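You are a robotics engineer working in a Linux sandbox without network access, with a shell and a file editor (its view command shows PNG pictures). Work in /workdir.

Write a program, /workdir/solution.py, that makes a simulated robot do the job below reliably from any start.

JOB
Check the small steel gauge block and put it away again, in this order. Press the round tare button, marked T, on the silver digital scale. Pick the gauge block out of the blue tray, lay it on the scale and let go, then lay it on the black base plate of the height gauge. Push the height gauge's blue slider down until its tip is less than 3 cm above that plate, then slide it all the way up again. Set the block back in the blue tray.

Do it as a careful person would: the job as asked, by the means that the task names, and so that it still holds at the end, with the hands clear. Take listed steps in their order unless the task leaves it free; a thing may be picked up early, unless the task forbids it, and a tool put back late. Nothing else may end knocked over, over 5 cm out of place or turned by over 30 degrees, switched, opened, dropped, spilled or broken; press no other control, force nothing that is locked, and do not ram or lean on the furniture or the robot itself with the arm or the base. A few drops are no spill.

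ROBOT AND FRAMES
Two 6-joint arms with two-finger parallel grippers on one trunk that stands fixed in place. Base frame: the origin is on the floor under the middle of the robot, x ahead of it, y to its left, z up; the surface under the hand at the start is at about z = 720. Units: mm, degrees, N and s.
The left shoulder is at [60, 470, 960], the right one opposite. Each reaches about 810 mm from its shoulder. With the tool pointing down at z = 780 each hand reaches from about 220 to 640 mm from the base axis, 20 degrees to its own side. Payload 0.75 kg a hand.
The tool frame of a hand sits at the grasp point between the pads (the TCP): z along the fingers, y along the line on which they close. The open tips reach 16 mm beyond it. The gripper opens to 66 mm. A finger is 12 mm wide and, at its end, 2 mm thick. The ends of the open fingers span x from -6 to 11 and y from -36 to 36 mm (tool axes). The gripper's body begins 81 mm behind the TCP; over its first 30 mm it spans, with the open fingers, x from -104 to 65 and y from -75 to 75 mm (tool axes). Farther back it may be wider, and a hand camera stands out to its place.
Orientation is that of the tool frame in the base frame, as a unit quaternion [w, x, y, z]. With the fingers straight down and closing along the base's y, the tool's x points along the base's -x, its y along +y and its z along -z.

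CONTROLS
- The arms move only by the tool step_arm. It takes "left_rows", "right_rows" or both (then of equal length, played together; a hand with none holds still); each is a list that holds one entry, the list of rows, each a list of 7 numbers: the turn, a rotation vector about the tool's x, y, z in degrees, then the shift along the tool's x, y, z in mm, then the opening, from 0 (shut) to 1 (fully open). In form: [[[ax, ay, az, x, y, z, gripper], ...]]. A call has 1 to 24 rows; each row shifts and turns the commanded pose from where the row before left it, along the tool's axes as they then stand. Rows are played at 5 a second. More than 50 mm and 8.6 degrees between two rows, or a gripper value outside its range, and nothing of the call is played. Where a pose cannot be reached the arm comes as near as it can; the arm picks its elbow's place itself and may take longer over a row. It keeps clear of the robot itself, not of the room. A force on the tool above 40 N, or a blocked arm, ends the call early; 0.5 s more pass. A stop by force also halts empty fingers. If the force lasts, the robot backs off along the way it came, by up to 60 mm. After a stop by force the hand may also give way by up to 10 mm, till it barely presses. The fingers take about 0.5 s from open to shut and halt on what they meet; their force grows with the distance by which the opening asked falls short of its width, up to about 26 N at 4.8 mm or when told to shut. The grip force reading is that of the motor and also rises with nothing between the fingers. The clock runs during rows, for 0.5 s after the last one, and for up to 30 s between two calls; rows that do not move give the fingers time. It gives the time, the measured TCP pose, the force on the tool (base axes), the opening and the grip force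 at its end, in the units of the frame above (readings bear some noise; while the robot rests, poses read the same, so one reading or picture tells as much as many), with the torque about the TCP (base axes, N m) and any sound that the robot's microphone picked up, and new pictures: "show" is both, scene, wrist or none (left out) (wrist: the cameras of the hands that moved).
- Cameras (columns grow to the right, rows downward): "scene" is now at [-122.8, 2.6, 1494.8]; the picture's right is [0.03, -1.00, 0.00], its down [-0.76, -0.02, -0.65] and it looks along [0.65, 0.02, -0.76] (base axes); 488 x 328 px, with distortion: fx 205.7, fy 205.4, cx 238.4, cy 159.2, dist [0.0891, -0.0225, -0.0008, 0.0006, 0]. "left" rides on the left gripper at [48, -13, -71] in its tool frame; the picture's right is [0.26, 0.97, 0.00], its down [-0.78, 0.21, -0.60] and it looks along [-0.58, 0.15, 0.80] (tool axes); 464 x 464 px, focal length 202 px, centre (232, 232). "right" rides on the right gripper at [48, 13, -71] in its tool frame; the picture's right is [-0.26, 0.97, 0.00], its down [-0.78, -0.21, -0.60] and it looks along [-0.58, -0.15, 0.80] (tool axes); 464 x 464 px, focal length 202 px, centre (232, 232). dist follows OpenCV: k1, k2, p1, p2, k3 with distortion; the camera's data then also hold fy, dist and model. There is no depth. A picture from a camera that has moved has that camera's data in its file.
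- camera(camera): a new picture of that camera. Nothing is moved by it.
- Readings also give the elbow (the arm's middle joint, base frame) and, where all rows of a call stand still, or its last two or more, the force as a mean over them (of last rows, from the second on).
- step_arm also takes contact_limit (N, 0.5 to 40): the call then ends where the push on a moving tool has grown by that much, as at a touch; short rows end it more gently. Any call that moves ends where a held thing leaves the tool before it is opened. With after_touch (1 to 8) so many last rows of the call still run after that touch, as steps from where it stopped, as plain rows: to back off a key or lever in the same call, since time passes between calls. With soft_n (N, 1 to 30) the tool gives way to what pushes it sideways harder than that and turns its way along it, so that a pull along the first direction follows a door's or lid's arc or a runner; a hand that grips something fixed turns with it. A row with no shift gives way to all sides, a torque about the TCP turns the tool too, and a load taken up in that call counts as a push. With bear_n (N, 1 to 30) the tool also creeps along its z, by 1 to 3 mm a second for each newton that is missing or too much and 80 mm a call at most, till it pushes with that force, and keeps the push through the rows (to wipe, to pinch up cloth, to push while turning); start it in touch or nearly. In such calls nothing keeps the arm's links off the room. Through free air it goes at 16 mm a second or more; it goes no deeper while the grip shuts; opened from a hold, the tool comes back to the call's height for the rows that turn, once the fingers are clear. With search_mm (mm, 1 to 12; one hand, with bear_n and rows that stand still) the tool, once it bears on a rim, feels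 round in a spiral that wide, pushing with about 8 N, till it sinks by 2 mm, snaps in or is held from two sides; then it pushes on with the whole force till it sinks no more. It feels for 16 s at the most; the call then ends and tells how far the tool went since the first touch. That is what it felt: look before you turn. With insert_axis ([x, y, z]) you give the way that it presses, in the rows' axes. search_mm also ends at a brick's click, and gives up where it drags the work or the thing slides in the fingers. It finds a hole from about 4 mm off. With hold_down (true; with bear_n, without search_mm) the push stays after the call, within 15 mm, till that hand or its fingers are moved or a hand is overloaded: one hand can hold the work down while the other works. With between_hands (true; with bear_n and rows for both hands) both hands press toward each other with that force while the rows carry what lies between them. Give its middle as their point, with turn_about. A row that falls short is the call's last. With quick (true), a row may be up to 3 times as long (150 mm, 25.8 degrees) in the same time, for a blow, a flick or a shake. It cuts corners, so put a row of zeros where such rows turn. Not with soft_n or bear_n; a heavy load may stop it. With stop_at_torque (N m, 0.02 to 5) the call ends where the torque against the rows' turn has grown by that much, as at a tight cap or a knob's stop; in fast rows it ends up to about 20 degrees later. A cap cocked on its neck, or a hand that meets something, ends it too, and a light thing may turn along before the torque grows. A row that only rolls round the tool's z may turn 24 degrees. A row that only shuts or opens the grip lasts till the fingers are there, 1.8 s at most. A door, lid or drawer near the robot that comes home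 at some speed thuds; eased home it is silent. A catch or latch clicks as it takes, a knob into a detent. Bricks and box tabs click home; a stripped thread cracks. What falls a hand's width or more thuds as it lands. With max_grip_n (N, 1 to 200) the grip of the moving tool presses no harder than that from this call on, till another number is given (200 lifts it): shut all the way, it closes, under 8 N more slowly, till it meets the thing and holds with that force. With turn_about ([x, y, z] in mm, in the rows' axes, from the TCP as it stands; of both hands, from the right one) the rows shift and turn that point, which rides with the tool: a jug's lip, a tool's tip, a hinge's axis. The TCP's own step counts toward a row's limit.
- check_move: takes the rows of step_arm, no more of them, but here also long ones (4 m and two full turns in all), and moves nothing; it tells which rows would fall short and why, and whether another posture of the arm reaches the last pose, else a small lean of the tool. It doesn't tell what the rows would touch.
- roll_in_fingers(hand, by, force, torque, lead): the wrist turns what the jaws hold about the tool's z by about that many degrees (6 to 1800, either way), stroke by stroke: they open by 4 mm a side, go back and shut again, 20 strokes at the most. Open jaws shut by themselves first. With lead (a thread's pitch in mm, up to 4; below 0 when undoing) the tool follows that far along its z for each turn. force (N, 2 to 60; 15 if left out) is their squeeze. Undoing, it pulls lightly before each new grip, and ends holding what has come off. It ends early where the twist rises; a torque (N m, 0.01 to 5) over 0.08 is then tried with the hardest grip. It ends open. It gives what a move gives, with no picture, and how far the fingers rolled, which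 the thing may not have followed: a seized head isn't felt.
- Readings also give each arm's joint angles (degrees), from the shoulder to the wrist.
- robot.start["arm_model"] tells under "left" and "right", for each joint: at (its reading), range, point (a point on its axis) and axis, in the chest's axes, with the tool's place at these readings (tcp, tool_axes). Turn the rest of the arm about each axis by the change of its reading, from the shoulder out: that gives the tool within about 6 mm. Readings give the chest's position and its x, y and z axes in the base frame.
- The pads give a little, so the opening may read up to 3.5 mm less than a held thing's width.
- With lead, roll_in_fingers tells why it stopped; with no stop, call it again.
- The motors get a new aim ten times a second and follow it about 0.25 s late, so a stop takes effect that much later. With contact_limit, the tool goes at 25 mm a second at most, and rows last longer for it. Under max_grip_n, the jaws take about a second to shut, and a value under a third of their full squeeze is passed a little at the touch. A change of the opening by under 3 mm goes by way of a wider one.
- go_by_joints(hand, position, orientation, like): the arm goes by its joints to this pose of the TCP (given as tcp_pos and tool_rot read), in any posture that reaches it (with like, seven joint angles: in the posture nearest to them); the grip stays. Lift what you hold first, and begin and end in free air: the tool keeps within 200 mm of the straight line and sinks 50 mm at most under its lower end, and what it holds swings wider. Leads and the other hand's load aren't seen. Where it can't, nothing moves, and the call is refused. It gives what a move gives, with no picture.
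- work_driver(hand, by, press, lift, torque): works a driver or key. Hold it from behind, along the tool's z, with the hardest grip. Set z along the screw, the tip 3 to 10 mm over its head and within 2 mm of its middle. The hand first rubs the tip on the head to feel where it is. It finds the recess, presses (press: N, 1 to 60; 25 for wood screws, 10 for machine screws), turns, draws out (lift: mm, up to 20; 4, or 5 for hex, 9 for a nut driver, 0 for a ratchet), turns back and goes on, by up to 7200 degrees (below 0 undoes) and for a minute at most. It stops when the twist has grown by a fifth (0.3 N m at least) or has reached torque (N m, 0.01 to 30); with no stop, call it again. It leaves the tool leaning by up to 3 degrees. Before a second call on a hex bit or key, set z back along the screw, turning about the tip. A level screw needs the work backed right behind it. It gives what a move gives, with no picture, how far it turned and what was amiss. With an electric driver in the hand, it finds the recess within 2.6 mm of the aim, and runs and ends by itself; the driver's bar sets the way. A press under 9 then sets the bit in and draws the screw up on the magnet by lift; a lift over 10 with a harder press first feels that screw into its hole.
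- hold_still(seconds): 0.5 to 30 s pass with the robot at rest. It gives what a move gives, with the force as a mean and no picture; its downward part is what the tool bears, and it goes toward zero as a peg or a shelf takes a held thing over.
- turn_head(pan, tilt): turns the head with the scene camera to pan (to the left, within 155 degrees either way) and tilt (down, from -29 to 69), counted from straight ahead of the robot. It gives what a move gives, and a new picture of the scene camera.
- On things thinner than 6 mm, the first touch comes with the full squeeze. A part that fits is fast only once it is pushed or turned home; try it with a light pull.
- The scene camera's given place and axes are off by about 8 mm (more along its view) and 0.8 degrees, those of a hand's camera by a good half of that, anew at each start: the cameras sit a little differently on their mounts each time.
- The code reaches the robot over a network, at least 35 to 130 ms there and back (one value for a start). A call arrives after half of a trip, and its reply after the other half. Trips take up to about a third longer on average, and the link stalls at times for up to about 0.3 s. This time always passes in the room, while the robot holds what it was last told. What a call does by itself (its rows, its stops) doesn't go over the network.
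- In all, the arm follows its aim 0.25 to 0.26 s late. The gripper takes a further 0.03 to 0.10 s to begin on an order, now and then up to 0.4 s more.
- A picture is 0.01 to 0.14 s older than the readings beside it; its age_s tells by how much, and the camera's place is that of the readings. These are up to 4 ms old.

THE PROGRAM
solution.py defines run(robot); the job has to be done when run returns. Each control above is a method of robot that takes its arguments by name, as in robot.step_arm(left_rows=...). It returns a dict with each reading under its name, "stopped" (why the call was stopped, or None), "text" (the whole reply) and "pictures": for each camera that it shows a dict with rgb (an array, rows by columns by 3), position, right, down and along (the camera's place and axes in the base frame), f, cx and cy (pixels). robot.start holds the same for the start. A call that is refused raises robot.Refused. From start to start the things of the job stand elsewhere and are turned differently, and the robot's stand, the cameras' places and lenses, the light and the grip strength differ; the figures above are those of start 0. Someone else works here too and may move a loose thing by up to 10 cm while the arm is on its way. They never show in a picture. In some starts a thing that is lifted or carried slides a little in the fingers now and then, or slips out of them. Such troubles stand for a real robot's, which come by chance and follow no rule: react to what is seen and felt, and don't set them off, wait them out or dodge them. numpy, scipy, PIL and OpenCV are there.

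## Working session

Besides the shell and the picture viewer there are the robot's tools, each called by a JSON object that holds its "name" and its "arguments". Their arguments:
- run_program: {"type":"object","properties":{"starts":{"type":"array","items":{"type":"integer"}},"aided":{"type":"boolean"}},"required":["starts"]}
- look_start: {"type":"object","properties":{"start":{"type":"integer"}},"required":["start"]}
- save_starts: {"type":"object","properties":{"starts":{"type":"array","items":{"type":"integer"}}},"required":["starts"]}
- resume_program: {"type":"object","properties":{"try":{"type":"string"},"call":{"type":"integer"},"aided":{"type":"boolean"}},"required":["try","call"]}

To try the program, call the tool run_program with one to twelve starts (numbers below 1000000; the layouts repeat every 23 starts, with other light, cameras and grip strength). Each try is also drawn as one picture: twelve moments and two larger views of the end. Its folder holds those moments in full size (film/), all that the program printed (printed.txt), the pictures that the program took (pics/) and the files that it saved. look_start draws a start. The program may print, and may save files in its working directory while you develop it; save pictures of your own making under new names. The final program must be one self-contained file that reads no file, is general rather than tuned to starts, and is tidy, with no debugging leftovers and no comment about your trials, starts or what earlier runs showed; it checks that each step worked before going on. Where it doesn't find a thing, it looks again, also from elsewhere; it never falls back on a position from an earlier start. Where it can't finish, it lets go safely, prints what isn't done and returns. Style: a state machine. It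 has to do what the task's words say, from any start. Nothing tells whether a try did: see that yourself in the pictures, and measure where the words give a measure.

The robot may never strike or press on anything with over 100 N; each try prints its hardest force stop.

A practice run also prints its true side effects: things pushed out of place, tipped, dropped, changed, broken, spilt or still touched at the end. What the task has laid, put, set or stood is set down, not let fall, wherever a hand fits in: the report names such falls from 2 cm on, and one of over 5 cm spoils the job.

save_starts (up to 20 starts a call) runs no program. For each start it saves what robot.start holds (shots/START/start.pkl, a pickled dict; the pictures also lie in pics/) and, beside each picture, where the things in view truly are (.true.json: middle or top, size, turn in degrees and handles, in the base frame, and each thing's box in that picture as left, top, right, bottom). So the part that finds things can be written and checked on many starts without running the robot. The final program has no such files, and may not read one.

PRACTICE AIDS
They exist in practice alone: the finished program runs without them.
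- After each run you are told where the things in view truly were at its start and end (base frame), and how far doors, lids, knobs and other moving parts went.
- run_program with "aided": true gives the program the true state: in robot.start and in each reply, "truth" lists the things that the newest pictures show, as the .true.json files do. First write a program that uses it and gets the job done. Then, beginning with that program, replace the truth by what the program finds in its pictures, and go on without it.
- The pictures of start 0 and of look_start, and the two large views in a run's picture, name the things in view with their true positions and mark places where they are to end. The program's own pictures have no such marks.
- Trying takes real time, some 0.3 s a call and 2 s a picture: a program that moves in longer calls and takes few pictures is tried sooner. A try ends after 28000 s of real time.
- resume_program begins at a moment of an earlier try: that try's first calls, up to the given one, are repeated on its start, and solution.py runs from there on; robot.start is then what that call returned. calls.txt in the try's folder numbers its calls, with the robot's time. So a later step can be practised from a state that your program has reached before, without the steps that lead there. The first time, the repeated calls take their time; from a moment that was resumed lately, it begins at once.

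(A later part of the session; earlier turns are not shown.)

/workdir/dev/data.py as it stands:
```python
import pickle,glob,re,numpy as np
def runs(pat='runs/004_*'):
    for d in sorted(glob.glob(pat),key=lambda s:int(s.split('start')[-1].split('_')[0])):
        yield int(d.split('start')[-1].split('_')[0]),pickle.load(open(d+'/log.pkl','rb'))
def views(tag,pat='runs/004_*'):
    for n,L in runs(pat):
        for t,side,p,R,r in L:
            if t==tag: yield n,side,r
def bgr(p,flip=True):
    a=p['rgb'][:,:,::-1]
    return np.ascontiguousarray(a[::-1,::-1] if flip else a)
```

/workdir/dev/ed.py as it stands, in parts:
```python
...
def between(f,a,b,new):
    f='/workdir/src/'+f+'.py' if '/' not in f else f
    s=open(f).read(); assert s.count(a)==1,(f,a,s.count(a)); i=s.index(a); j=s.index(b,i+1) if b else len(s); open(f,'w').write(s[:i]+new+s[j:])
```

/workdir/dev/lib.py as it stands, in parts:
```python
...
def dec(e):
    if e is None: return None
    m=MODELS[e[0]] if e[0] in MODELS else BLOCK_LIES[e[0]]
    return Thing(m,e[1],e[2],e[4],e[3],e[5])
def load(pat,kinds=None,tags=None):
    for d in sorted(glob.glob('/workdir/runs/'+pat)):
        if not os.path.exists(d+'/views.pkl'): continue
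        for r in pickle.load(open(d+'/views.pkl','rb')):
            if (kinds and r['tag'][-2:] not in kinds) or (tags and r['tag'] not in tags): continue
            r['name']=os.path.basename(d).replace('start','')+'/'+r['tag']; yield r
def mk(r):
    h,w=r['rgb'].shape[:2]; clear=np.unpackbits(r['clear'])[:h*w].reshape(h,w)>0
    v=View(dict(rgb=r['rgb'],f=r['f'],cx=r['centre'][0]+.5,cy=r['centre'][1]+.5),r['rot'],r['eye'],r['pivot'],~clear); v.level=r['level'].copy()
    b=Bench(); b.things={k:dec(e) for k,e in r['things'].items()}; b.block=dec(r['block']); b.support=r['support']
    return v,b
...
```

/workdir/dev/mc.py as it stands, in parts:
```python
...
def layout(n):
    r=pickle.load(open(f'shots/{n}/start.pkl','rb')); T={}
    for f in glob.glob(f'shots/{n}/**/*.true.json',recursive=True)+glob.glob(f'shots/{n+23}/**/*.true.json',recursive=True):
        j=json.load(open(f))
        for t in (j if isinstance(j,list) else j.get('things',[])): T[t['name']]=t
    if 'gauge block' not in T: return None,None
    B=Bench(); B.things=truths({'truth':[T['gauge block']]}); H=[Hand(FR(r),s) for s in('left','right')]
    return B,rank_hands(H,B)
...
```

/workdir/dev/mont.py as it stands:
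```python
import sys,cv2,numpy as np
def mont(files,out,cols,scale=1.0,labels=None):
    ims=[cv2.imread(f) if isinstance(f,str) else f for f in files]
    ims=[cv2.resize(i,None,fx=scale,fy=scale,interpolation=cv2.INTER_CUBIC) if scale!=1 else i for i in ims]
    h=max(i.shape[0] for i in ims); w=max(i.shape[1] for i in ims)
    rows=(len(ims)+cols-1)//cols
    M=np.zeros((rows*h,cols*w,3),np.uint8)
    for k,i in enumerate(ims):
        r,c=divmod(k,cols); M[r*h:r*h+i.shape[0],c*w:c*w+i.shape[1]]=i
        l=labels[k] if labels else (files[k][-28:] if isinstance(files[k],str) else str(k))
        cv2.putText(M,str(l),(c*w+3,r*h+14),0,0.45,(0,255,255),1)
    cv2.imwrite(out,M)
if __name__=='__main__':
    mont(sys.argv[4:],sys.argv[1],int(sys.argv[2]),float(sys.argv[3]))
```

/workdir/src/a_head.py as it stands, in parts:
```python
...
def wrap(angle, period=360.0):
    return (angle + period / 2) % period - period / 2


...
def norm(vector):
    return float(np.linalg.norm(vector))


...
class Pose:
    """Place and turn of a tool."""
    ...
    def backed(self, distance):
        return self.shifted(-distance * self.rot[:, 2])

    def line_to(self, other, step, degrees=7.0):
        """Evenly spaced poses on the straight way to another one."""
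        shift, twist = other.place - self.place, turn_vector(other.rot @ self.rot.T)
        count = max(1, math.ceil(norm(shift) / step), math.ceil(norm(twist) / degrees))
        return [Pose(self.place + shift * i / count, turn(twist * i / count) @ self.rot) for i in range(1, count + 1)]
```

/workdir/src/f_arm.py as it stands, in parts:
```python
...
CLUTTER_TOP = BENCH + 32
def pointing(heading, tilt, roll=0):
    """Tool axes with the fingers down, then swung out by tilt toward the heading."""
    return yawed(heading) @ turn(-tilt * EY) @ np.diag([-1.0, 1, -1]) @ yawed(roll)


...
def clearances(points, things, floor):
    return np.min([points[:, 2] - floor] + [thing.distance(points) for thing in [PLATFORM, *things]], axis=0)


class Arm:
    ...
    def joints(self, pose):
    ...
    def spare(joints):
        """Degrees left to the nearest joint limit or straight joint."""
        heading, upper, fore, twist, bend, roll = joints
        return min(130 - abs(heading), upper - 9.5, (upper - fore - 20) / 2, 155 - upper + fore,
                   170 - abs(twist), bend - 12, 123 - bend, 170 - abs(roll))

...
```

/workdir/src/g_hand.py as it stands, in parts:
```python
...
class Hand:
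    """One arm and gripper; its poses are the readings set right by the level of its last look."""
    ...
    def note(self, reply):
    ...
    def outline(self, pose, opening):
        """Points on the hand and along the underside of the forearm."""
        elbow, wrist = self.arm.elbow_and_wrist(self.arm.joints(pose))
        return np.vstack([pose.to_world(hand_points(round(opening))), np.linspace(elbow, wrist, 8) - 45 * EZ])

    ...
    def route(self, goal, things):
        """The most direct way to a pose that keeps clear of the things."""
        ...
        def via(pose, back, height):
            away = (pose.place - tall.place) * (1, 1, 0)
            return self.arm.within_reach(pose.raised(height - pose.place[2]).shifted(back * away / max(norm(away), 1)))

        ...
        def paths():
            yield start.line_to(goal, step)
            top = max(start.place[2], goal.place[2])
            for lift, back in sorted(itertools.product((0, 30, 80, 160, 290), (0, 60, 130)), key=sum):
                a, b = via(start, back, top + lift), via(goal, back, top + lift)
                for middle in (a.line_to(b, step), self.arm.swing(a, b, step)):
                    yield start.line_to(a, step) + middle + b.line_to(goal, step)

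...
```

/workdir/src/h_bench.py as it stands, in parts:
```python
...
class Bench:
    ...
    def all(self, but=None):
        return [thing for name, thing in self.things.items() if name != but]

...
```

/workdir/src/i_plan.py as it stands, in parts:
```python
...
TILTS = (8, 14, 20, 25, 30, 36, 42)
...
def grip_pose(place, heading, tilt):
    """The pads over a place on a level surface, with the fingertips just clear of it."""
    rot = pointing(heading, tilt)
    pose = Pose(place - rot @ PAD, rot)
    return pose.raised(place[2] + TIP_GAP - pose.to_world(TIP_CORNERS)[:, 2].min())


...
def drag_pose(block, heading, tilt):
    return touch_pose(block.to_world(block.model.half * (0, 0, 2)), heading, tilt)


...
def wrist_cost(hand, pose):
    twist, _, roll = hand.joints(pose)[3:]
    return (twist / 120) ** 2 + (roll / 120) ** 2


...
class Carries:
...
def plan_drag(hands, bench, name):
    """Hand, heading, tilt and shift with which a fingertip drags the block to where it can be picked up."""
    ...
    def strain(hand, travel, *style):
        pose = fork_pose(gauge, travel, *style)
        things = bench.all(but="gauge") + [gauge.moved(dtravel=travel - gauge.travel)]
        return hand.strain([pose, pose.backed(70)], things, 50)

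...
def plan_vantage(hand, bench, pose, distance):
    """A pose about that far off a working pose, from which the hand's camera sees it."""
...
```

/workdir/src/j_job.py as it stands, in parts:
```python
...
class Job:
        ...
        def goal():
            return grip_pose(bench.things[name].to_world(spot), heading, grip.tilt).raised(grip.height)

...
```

```bash
cd /workdir; grep -v '^   #' runs/022_start64/trace.txt | cut -c1-200 | sed -n '75,190p'; tail -5 runs/022_start64/calls.txt | cut -c1-200; grep '^   #' runs/022_start64/trace.txt | tail -5
```

```text
  sink None miss [2.1, 1.1, -0.9]
== lay 3 call 134
  DROP 3 [400.4, 137.1, 844.6]
!! the block slipped out of the fingers
== recover 3 call 136
== pick 3 call 136
== seek_block 3 call 136
  43sv OK tray 0.61 0.34 [347.9, 92.4, 720.0] 0.97 0.0 lv [2.4, -0.9, -0.5]  0.9s
  44sb FAIL lv [2.4, -0.9, -0.5] gauge 8.0s
  45ch [400.2, 137.3, 720.0] -> [350.2, 97.3, 735.0] [360.2, 172.3, 735.0] [430.2, 57.3, 735.0]
  46sv OK tray 0.67 0.57 [344.5, 89.1, 720.0] 0.72 0.0 lv [2.1, -1.9, 2.9]  1.0s
  47sb FAIL lv [2.1, -1.9, 2.9] gauge 2.9s
  48sv OK tray 0.48 0.67 [352.8, 90.8, 720.0] 1.37 0.0 lv [2.0, -0.4, 1.9]  1.2s
  49sb OK 2 0.18 0.58 [342.9, 155.9, 720.0] 14.22 0.0 lv [2.0, -0.4, 1.9] None 2.0s
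  50sv OK tray 0.58 0.59 [346.1, 92.7, 720.0] 1.05 0.0 lv [1.4, -2.1, 2.6]  1.2s
  51sb FAIL lv [1.4, -2.1, 2.6] None 1.4s
  52sv FAIL lv [1.4, -2.1, 2.6]  3.0s
  53sv FAIL lv [1.4, -2.1, 2.6]  3.2s
  54ov OK scale 0.44 0.89 [477.2, -74.4, 720.0] -0.9 0.0 lv [0.0, 0.0, 0.0]  3.2s
!! the scale was not where it had been
!! the scale was not where it had been
== recover 3 call 155
== pick 3 call 155
== seek_block 3 call 155
  55sv OK tray 0.64 0.4 [344.6, 94.4, 720.0] -0.0 0.0 lv [3.5, -0.9, 5.9]  3.3s
  56sb FAIL lv [3.5, -0.9, 5.9] None 8.2s
  57ch [400.2, 137.3, 720.0] -> [350.2, 97.3, 735.0] [360.2, 172.3, 735.0] [430.2, 57.3, 735.0]
  58sv OK tray 0.55 0.75 [343.5, 93.4, 720.0] 0.54 0.0 lv [2.2, -1.7, 5.7]  1.4s
  59sb FAIL lv [2.2, -1.7, 5.7] None 2.2s
  60sv OK tray 0.64 0.63 [359.2, 89.1, 720.0] 2.32 0.0 lv [1.2, 0.9, 4.7]  0.7s
  61sb OK 2 0.32 0.62 [350.5, 154.7, 720.0] 9.82 0.0 lv [1.2, 0.9, 4.7] None 2.1s
  62sv OK tray 0.6 0.59 [350.1, 90.3, 720.0] 1.39 0.0 lv [2.5, 0.5, 4.0]  2.1s
  63sb FAIL lv [2.5, 0.5, 4.0] None 1.3s
  64sv OK tray 0.64 0.38 [347.5, 89.3, 720.0] 0.84 0.0 lv [2.2, 0.1, 0.6]  0.7s
  65sb FAIL lv [2.2, 0.1, 0.6] None 3.3s
  66sv OK tray 0.69 0.48 [339.7, 98.4, 720.0] -0.22 0.0 lv [2.1, 1.4, 7.2]  1.4s
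  67sb FAIL lv [2.1, 1.4, 7.2] None 7.5s
  68sv OK tray 0.57 0.63 [344.7, 92.3, 720.0] 0.81 0.0 lv [1.7, -2.0, 3.9]  1.2s
  69sb FAIL lv [1.7, -2.0, 3.9] None 7.9s
  70sv OK gauge 0.54 0.48 [542.6, 193.4, 720.0] 1.29 0.39 lv [2.3, 0.8, 3.5]  0.7s
  71sb OK 0 0.15 0.28 [624.6, 191.8, 760.0] 90.8 0.0 lv [2.3, 0.8, 3.5] gauge 7.7s
  72sv OK gauge 0.48 0.32 [546.2, 191.8, 720.0] 0.59 -0.45 lv [2.1, 0.5, 2.4]  1.1s
  73sb FAIL lv [2.1, 0.5, 2.4] gauge 1.4s
  74sv OK scale 0.69 0.7 [468.7, -77.9, 720.0] -0.62 0.0 lv [2.2, 2.8, 2.1]  1.2s
  75sb FAIL lv [2.2, 2.8, 2.1] gauge 7.0s
!! the block did not show
!! the block did not show
== recover 3 call 181
== pick 3 call 181
== seek_block 3 call 181
  76sv OK tray 0.63 0.65 [358.7, 89.2, 720.0] 2.46 0.0 lv [-0.1, 0.9, 1.3]  1.3s
  77sb OK 2 0.33 0.62 [350.0, 155.9, 720.0] 13.52 0.0 lv [-0.1, 0.9, 1.3] None 7.8s
  78sv OK tray 0.57 0.75 [355.7, 97.6, 720.0] 2.34 0.0 lv [-0.5, 0.0, 5.1]  1.2s
  79sb OK 2 0.29 0.62 [348.4, 164.4, 720.0] 17.77 0.0 lv [-0.5, 0.0, 5.1] None 1.3s
  carry inf None None None None
== drag 3 call 186
  plan_drag left -40.0 3 [-23.5, 21.7, 0.0] 5.8s
!! there is no clear way for the left hand
== recover 3 call 186
== pick 3 call 186
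  carry inf None None None None
== drag 3 call 186
  plan_drag left -40.0 3 [-23.5, 21.7, 0.0] 5.8s
!! there is no clear way for the left hand
== recover 3 call 186
== pick 3 call 186
  carry inf None None None None
== drag 3 call 186
  plan_drag left -40.0 3 [-23.5, 21.7, 0.0] 5.8s
!! there is no clear way for the left hand
== recover 3 call 186
== pick 3 call 186
  carry inf None None None None
== drag 3 call 186
  plan_drag left -40.0 3 [-23.5, 21.7, 0.0] 5.9s
!! there is no clear way for the left hand
== recover 3 call 186
== pick 3 call 186
  carry inf None None None None
== drag 3 call 186
  plan_drag left -40.0 3 [-23.5, 21.7, 0.0] 5.9s
!! there is no clear way for the left hand
== recover 3 call 186
== pick 3 call 186
  carry inf None None None None
== drag 3 call 186
  plan_drag left -40.0 3 [-23.5, 21.7, 0.0] 5.8s
!! there is no clear way for the left hand
== recover 3 call 186
== pick 3 call 186
  carry inf None None None None
== drag 3 call 186
  plan_drag left -40.0 3 [-23.5, 21.7, 0.0] 5.8s
!! there is no clear way for the left hand
== recover 3 call 186
== recover 3 call 186
182 487.6 s step_arm
183 491.3 s step_arm
184 492.1 s step_arm
185 503.2 s step_arm
186 504.0 s step_arm
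   #182 r 487.6 12 [334.5, -469.4, 1110.8] miss [4.5, 0.6, -9.2] F [1.8, 0.3, -8.7] w 65.8 0.0 j -16.2
   #183 l 491.3 14 [404.1, 234.4, 844.9] miss [3.9, 5.6, 6.1] F [-11.6, 4.1, 4.5] w 66.2 0.0 j 20.7
   #184 l 492.1 0 [404.2, 233.9, 845.0] miss  F [-12.0, 3.7, 4.0] w 66.2 0.1 j 20.7
   #185 l 503.2 5 [306.4, 235.3, 834.8] miss [2.2, 0.2, -4.1] F [12.5, -4.9, -10.8] w 66.2 0.1 j 5.4
   #186 l 504.0 0 [306.0, 235.5, 834.8] miss  F [11.0, -3.8, -10.0] w 66.2 0.2 j 5.3
```

```bash
cd /workdir; R=runs/022_start64; python dev/mont.py /workdir/v/m.jpg 4 0.5 $R/44sb.jpg $R/47sb.jpg $R/49sb.jpg $R/51sb.jpg $R/56sb.jpg $R/59sb.jpg $R/61sb.jpg $R/63sb.jpg $R/73sb.jpg $R/75sb.jpg $R/77sb.jpg $R/79sb.jpg
```

```text
(no output)
```

View /workdir/v/m.jpg

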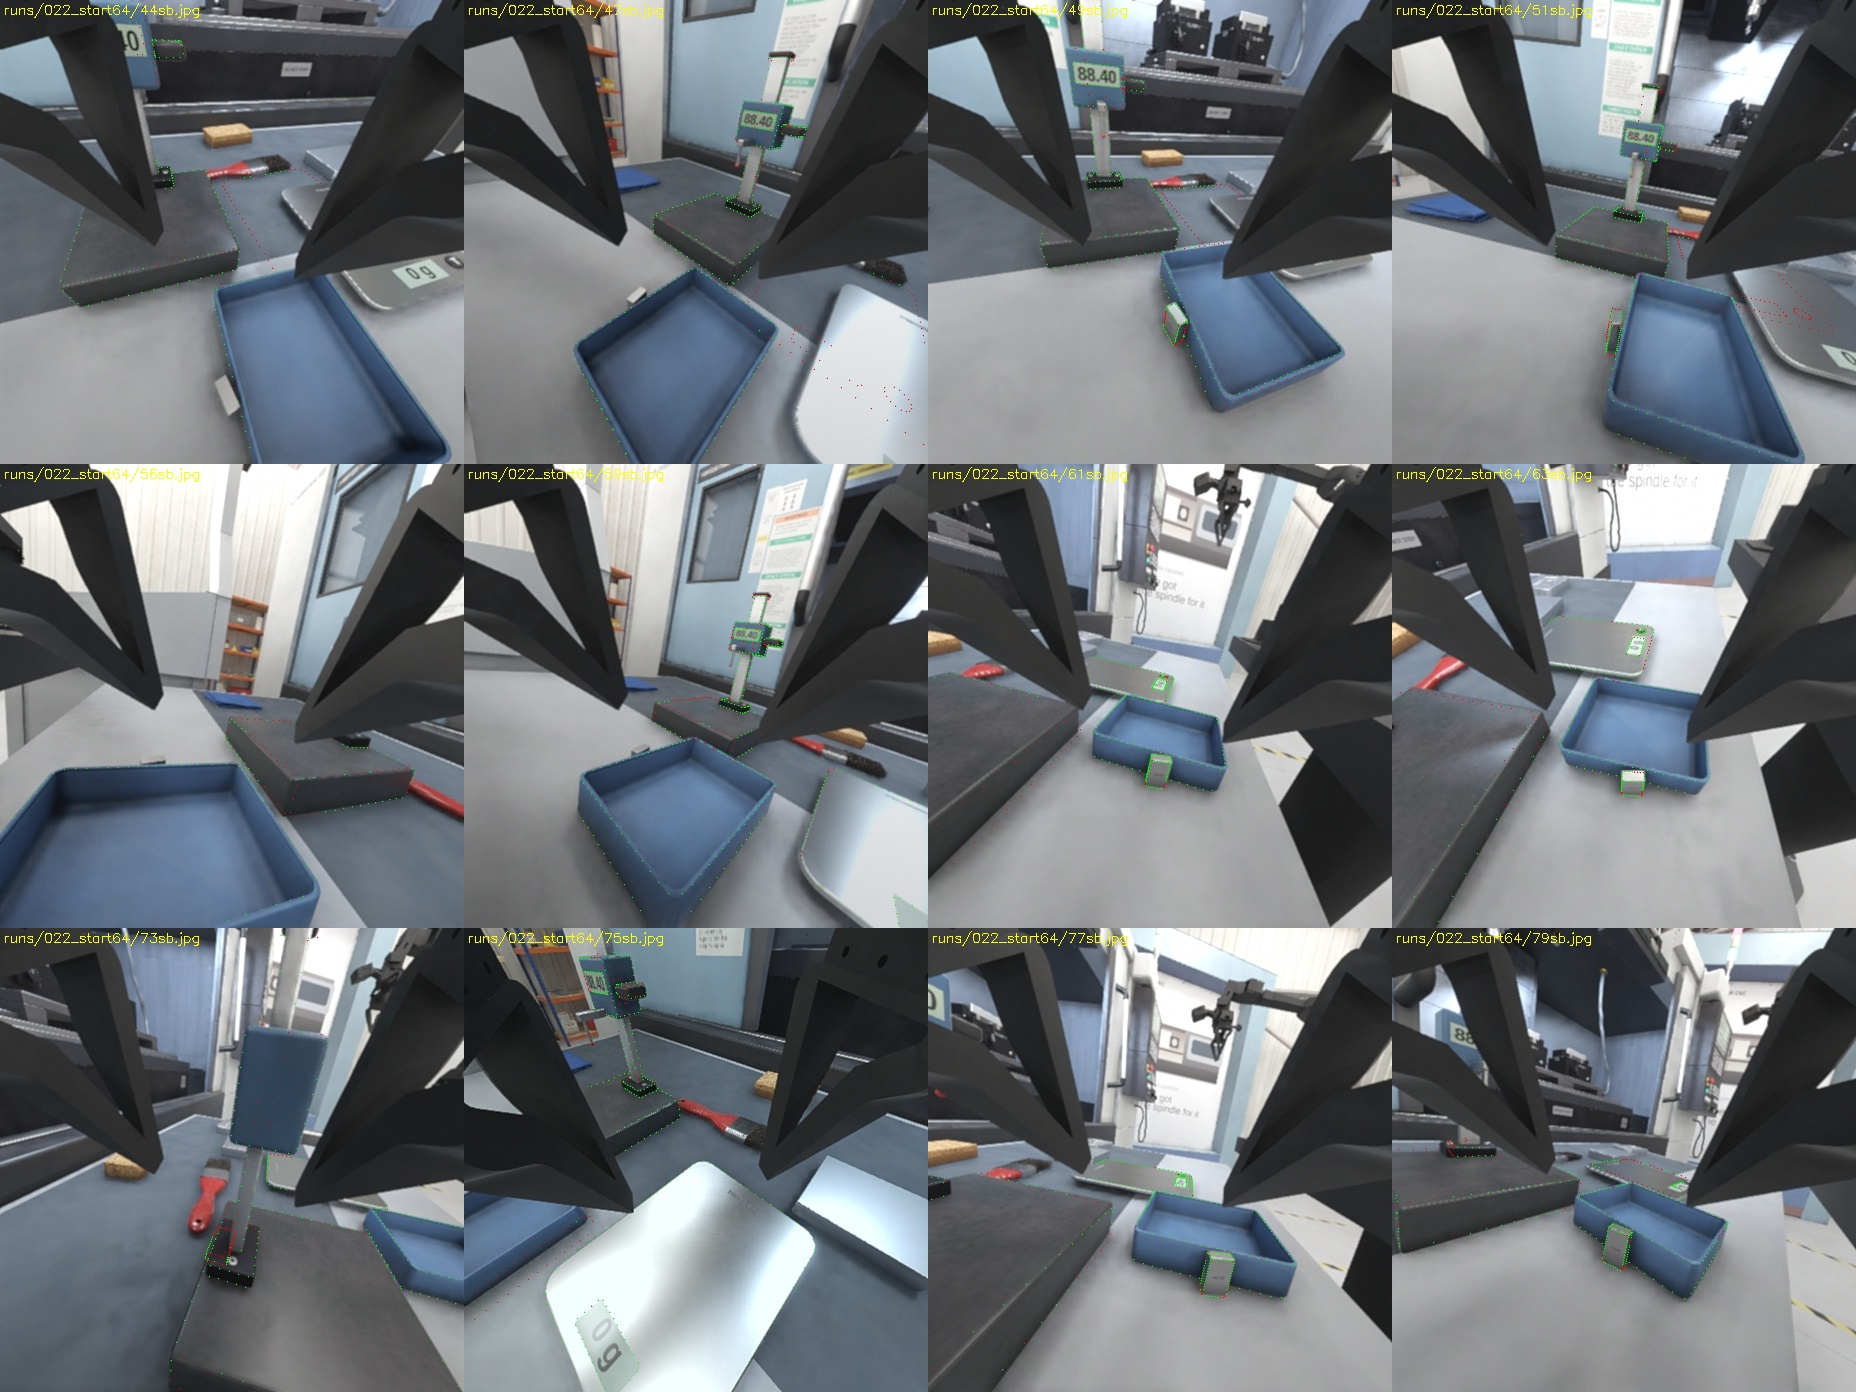

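```bash
cd /workdir; cat dev/lib.py; cat dev/ed.py; cat dev/sum.py; sed -n 1,60p dev/mc.py
```

```text
import sys,glob,os; sys.path.insert(0,'/workdir/dev'); os.chdir('/workdir')
for f in sorted(glob.glob('/workdir/src/*.py')): exec(compile(open(f).read(),f,'exec'))
from data import *
from mont import mont
import time
def draw(v,things,level=None,s=2,flip=True):
    im=cv2.resize(np.ascontiguousarray(v.rgb[:,:,::-1]),None,fx=s,fy=s,interpolation=cv2.INTER_CUBIC)
    m=cv2.resize((~v.clear).astype(np.uint8),None,fx=s,fy=s,interpolation=0)>0; im[m,2]=np.minimum(im[m,2],215)+40
    for t in things:
        i,n,to,f=v.matches(t,level,[o for o in things if o is not t],1.0)
        for u,ff in zip(v.pixels(t.to_world(t.edge_places()[i]),level),f): cv2.circle(im,tuple(np.rint((u+.5)*s-.5).astype(int)),1,(0,255,0) if ff>.3 else (0,0,255),-1)
    return np.ascontiguousarray(im[::-1,::-1]) if flip else im
def truths(r):
    b=[t for t in r['truth'] if t['name']=='gauge block'][0]; yaw=b['yaw']+90; c=np.array(b['centre']); R=yawed(yaw)
    return {k:Thing(m,*(c+R@v)[:2],yaw) for k,m,v in(('tray',TRAY,(0,0,0)),('scale',SCALE,(120,-180,0)),('gauge',GAUGE,(195,100,0)))}
def dec(e):
    if e is None: return None
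    m=MODELS[e[0]] if e[0] in MODELS else BLOCK_LIES[e[0]]
    return Thing(m,e[1],e[2],e[4],e[3],e[5])
def load(pat,kinds=None,tags=None):
    for d in sorted(glob.glob('/workdir/runs/'+pat)):
        if not os.path.exists(d+'/views.pkl'): continue
        for r in pickle.load(open(d+'/views.pkl','rb')):
            if (kinds and r['tag'][-2:] not in kinds) or (tags and r['tag'] not in tags): continue
            r['name']=os.path.basename(d).replace('start','')+'/'+r['tag']; yield r
def mk(r):
    h,w=r['rgb'].shape[:2]; clear=np.unpackbits(r['clear'])[:h*w].reshape(h,w)>0
    v=View(dict(rgb=r['rgb'],f=r['f'],cx=r['centre'][0]+.5,cy=r['centre'][1]+.5),r['rot'],r['eye'],r['pivot'],~clear); v.level=r['level'].copy()
    b=Bench(); b.things={k:dec(e) for k,e in r['things'].items()}; b.block=dec(r['block']); b.support=r['support']
    return v,b
def sheet(ims,cols,out='/workdir/v/m.jpg',names=None):
    ims=[i.copy() for i in ims]
    for i,n in zip(ims,names or []): cv2.putText(i,n,(3,14),0,0.5,(0,255,255),1)
    H=max(i.shape[0] for i in ims);W=max(i.shape[1] for i in ims)
    ims=[np.pad(i,((0,H-i.shape[0]),(0,W-i.shape[1]),(0,0))) for i in ims]
    while len(ims)%cols: ims.append(np.zeros_like(ims[0]))
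    cv2.imwrite(out,np.vstack([np.hstack(ims[i:i+cols]) for i in range(0,len(ims),cols)]))
def sub(f,a,b):
    f='/workdir/src/'+f+'.py' if '/' not in f else f
    s=open(f).read(); assert s.count(a)==1,(f,a,s.count(a)); open(f,'w').write(s.replace(a,b))
def between(f,a,b,new):
    f='/workdir/src/'+f+'.py' if '/' not in f else f
    s=open(f).read(); assert s.count(a)==1,(f,a,s.count(a)); i=s.index(a); j=s.index(b,i+1) if b else len(s); open(f,'w').write(s[:i]+new+s[j:])
import sys,glob,re,numpy as np
for d in sorted(glob.glob(f'/workdir/runs/{sys.argv[1]}_*'),key=lambda s:int(s.split('start')[-1])):
    try: T=open(d+'/trace.txt').read().split('\n')
    except Exception: print(d,'no trace'); continue
    out=[];st='';mx={};t=0
    for l in T:
        if l.startswith('=='):
            st=l.split()[1]
            if st not in('recover',): out.append('|'+{'slide_down':'DN','slide_up':'UP','seek_block':'seek'}.get(st,st))
        elif l.startswith('!!'): out.append('!!'+l[3:50]+'!!')
        elif (m:=re.match(r'\s+(\d+)(\w\w) (OK|FAIL)(?: (\S+) (\S+))?',l)):
            ok=m[3]=='OK'
            if not ok: out.append(f'{m[1]}{m[2]}X')
            elif m[4]=="lv": pass
            elif len(sys.argv)>2 or float(m[5])<(0.3 if m[2]=="sb" else 0.45) or (m[4] in '12'): out.append(f'{m[1]}{m[2]}{"" if m[4] not in "12" else "L"+m[4]}{m[5][1:4]}')
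        elif (m:=re.match(r'\s+sink (\S+) miss \[(.*)\]',l)): out.append('s%+.0f'%eval(m[2])[2]+('n' if m[1]=='None' else ''))
        elif (m:=re.search(r'#\d+ . (\S+) .*F \[(.*?)\]',l)):
            t=float(m[1]); F=np.linalg.norm(eval(m[2]))
            if F>34: out.append(f'F{F:.0f}')
            if 'heard' in l and 'click' not in l: out.append(l[l.index('heard'):][:30])
    print(d.split('/')[-1],f'{t:.0f}s',' '.join(out)[:900])
from lib import *
import json
class FR:
    def __init__(s,r): s.start=r
def layout(n):
    r=pickle.load(open(f'shots/{n}/start.pkl','rb')); T={}
    for f in glob.glob(f'shots/{n}/**/*.true.json',recursive=True)+glob.glob(f'shots/{n+23}/**/*.true.json',recursive=True):
        j=json.load(open(f))
        for t in (j if isinstance(j,list) else j.get('things',[])): T[t['name']]=t
    if 'gauge block' not in T: return None,None
    B=Bench(); B.things=truths({'truth':[T['gauge block']]}); H=[Hand(FR(r),s) for s in('left','right')]
    return B,rank_hands(H,B)
if __name__=='__main__':
  rng=np.random.default_rng(int(sys.argv[1]))
  for n in range(int(sys.argv[1])%2,23,2):
    B,H=layout(n)
    if B is None: print(n,'none'); continue
    for k in range(int(sys.argv[2])):
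        a,b=[('tray','scale'),('scale','gauge'),('gauge','tray')][k%3]
        while 1:
            pa,pb=(B.things[x].to_world(BEDS[x][0]) for x in(a,b)); p=pa+(pb-pa)*rng.uniform(0,1)+np.r_[rng.normal(0,35,2),0]
            yaw=rng.uniform(0,180); sup=[s for s in [*TOPS,None] if B.lies_on(s,np.r_[p[:2],BENCH+(TOPS[s][0][2] if s else 0)])]
            if not sup: continue
            s=sup[0]; blk=Thing(BLOCK,*p[:2],yaw,BENCH+(TOPS[s][0][2] if s else 0))
            ring=blk.to_world(grid(span(1,0.25),span(1,0.5),[0])*BLOCK.half+8*EZ)
            if clearances(ring,B.all(),0).min()>0.3: break
        B.block,B.support=blk,s; t0=time.time(); c=Carries(H,B,b).best(blk); t1=time.time()
        o=f'{n} {a}>{b} on {s} {B.things["tray"].to_local(blk.place)[:2].round()} y{yaw:.0f} '
        if c[0]<math.inf: o+=f'direct {c[0]:.1f} {c[1].side} {c[2:4]} {t1-t0:.1f}s'
        else:
            try:
                h,*t,sh=plan_drag(H,B,b); o+=f'DRAG {h.side} {sh[:2].round()} {t} room {tip_room(B,drag_pose(blk,*t),0):.1f} hid {hidden_share(h,B,blk,drag_pose(blk,*t).raised(40)):.1f} {time.time()-t1:.1f}s'
            except Trouble as e: o+=f'NONE {time.time()-t1:.1f}s'
        print(o,flush=True)
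```

```bash
cd /workdir; cat > dev/r64.py <<'E'
from lib import *
class FR:
    def __init__(s,r): s.start=r
log=pickle.load(open('runs/022_start64/log.pkl','rb'))
r=list(load('022_start64',tags=['79sb']))[0]; v,B=mk(r); B.block=dec(r['result']); B.support=None
H=[Hand(FR(log[0][2]),s) for s in('left','right')]
h=H[0]; h.note(log[-1][2] if 0 else log[186][2]); h.level=r['level_after']
hand,heading,tilt,shift=plan_drag(H,B,'tray'); print(heading,tilt,shift)
pose=drag_pose(B.block,heading,tilt); van=plan_vantage(h,B,pose,130)
print(h.joints(h.pose).round(),h.joints(van).round(),van.place,h.pose.place,h.arm.spare(h.joints(h.pose)),h.arm.spare(h.joints(van)))
for p in h.pose.line_to(van,42): print(h.joints(p).round(), round(clearances(h.outline(p,66),B.all(),CLUTTER_TOP).min(),1))
try: print(len(h.route(van,B.all())))
except Trouble as e: print(e)
E
python dev/r64.py
```

```text
-40.0 3 [-23.53381268  21.68316537   0.        ]
[ -34.   73.  -65. -128.   22.  150.] [-47.  62. -27.   1.  61.  -7.] [349.21910564 163.7386265  901.25523489] [306.         235.5        838.57255825] 10.140717107359638 34.24939290649813
[ -37.   75.  -58. -100.   13.  116.] 67.1
[-40.  76. -51. -43.  12.  54.] 82.7
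[-42.  75. -46. -15.  20.  22.] 93.6
[-44.  73. -40.  -6.  30.   9.] 102.9
[-45.  70. -36.  -2.  40.   1.] 111.8
[-46.  66. -31.   0.  51.  -4.] 120.5
[-47.  62. -27.   1.  61.  -7.] 129.9
there is no clear way for the left hand
```

```bash
cd /workdir; cat > dev/jumps.py <<'E'
from lib import *
# list jumps of things between consecutive views
import itertools
last={}
for r in load(sys.argv[1]):
    run=r['name'].split('/')[0]
    for k,e in r['things'].items():
        if (run,k) in last:
            p,t=last[run,k]
            if norm(np.subtract(e[1:3],p[1:3]))>28 or abs(wrap(e[4]-p[4]))>6: print(run,t,k,np.round(p[1:3]),round(p[4],1),'->',np.round(e[1:3]),round(e[4],1))
        last[run,k]=e,r['tag']
E
python dev/jumps.py '02[012]_*'; ls runs | tr '\n' ' '
```

```text
020_48 04sv scale [538. -14.] -1.5 -> [537.  20.] -1.0
020_48 04sv gauge [620. 264.] 0.7 -> [618. 305.] -1.0
020_48 07sv tray [418. 167.] -1.7 -> [419. 203.] -3.0
020_49 04ov scale [519. 299.] -0.2 -> [455.   2.] 1.3
020_55 04sv gauge [538. 196.] -1.4 -> [515. 207.] 5.5
020_55 07sv scale [463. -85.] 6.1 -> [471. -89.] -1.0
020_55 09sv gauge [515. 207.] 5.5 -> [555. 189.] -0.3
020_57 04sv gauge [610. 322.] 0.6 -> [563. 325.] 5.6
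020_57 09sv gauge [563. 325.] 5.6 -> [595. 329.] 4.0
021_21 04sv scale [461.  14.] -0.5 -> [491.  20.] 4.4
021_21 06sv scale [491.  20.] 4.4 -> [464.  42.] 5.7
021_21 06sv gauge [546. 296.] -1.3 -> [510. 312.] 4.5
021_21 36sv scale [495.  39.] 2.7 -> [468.  20.] 5.0
021_21 47sv scale [461.  16.] 3.5 -> [487.  30.] 5.5
021_21 64sv scale [489.  27.] 4.6 -> [455.  32.] 4.6
022_47 50sv scale [ 389. -103.] -1.8 -> [ 418. -103.] -0.5
022_60 23sv gauge [603. -24.] -41.4 -> [624. -66.] -48.4
022_60 25sv tray [415.  13.] -50.7 -> [400.  39.] -46.8
022_60 31sv gauge [624. -66.] -48.4 -> [603. -44.] -46.5
022_61 04sv tray [343. 191.] 0.0 -> [349. 206.] 7.9
022_61 04sv scale [468.  15.] -0.2 -> [499.  43.] 7.2
022_61 06sv gauge [540. 295.] 0.0 -> [532. 332.] 7.8
022_61 35sv scale [471.  24.] 7.5 -> [501.  35.] 5.1
022_61 40sv gauge [542. 318.] 7.4 -> [537. 362.] 7.5
022_61 42sv tray [341. 232.] 6.7 -> [337. 195.] 6.1
022_61 42sv scale [497.  70.] 6.9 -> [488.  32.] 7.6
022_61 42sv gauge [537. 362.] 7.5 -> [528. 322.] 8.1
022_61 50sv gauge [517. 326.] 8.1 -> [544. 319.] 7.5
022_63 54sv scale [ 421. -101.] 1.8 -> [456. -93.] -0.1
022_64 29sv scale [475. -77.] 2.0 -> [528.  -1.] 4.6
022_64 54ov scale [528.  -1.] 4.6 -> [477. -74.] -0.9
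022_65 04sv tray [376. 260.] -1.0 -> [350. 273.] -1.1
022_65 04sv scale [504.  79.] -2.1 -> [467.  91.] -1.5
022_66 06sv gauge [484. 318.] -1.1 -> [494. 290.] -2.5
022_67 04sv tray [340. 192.] -1.2 -> [340. 197.] 5.0
022_67 04sv scale [456.  13.] -0.0 -> [493.  25.] 3.6
022_67 06sv scale [493.  25.] 3.6 -> [465.  30.] 5.3
003_start0 004_start1 004_start10 004_start14 004_start2 004_start20 004_start3 004_start31 004_start36 004_start39 004_start5 004_start6 004_start7 005_start0 005_start1 005_start5 006_start0 006_start10 006_start14 006_start5 007_start14 008_start14 009_start14 010_start14 011_start14 012_start14 013_start0 013_start14 013_start2 013_start20 013_start5 013_start7 014_start0 014_start14 014_start2 014_start20 014_start5 014_start7 015_start0 015_start1 015_start10 015_start11 015_start12 015_start3 015_start4 015_start6 015_start8 015_start9 016_start13 016_start15 016_start16 016_start17 016_start18 016_start19 016_start21 016_start22 016_start3 016_start9 017_start18 017_start21 017_start3 017_start40 017_start41 017_start42 017_start43 017_start44 017_start45 017_start46 017_start47 017_start9 018_start0 018_start3 019_start1 019_start10 019_start13 019_start14 019_start18 019_start3 019_start5 019_start7 020_start48 020_start49 020_start50 020_start51 020_start52 020_start53 020_start54 020_start55 020_start56 020_start57 020_start58 020_start59 021_start16 021_start21 021_start47 021_start49 021_start51 021_start52 021_start53 021_start56 022_start47 022_start49 022_start60 022_start61 022_start62 022_start63 022_start64 022_start65 022_start66 022_start67 022_start68 022_start69 
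```

```bash
cd /workdir; rm -rf /tmp/src_022; cp -r src /tmp/src_022; python - <<'E'
import sys; sys.path.insert(0,'dev'); from ed import *
between('g_hand','        def paths():','        ends = [(start','''        def paths():
            line, swing = (functools.partial(way, step=step) for way in (Pose.line_to, self.arm.swing))
            yield line(start, goal)
            top = max(start.place[2], goal.place[2])
            for lift, back in sorted(itertools.product((0, 30, 80, 160, 290), (0, 60, 130)), key=sum):
                a, b = via(start, back, top + lift), via(goal, back, top + lift)
                for legs, middle in ((line, line), (line, swing), (swing, swing)):
                    yield legs(start, a) + middle(a, b) + legs(b, goal)

''')
E
python dev/r64.py | tail -1
cat > dev/mcroute.py <<'E'
from lib import *
from mc import layout
rng=np.random.default_rng(1); bad=n=0
for s in range(0,23,2):
    B,H=layout(s)
    if B is None: continue
    for h in H:
        V=[Pose((330,h.arm.shoulder[1],1120),pointing(0,0))]
        for k in range(300):
            t=B.things[rng.choice(list(B.things))]; p=t.place+np.r_[rng.uniform(-150,150,2),15]
            pose=grip_pose(p,rng.uniform(-140,140),rng.choice(TILTS)).backed(130)
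            if h.strain([pose],B.all(),66)+wrist_cost(h,pose)<5: V.append(pose)
            if len(V)>12: break
        for a,b in zip(V,V[1:]+V[:1]):
            h.read=a; n+=1
            try: h.route(b,B.all())
            except Trouble: bad+=1; print(s,h.side,h.joints(a).round(),h.joints(b).round(),a.place.round(),b.place.round())
print(bad,n)
E
time python dev/mcroute.py
```

```text
28
0 311
real	1m53.110s
user	1m53.152s
sys	0m0.109s
```

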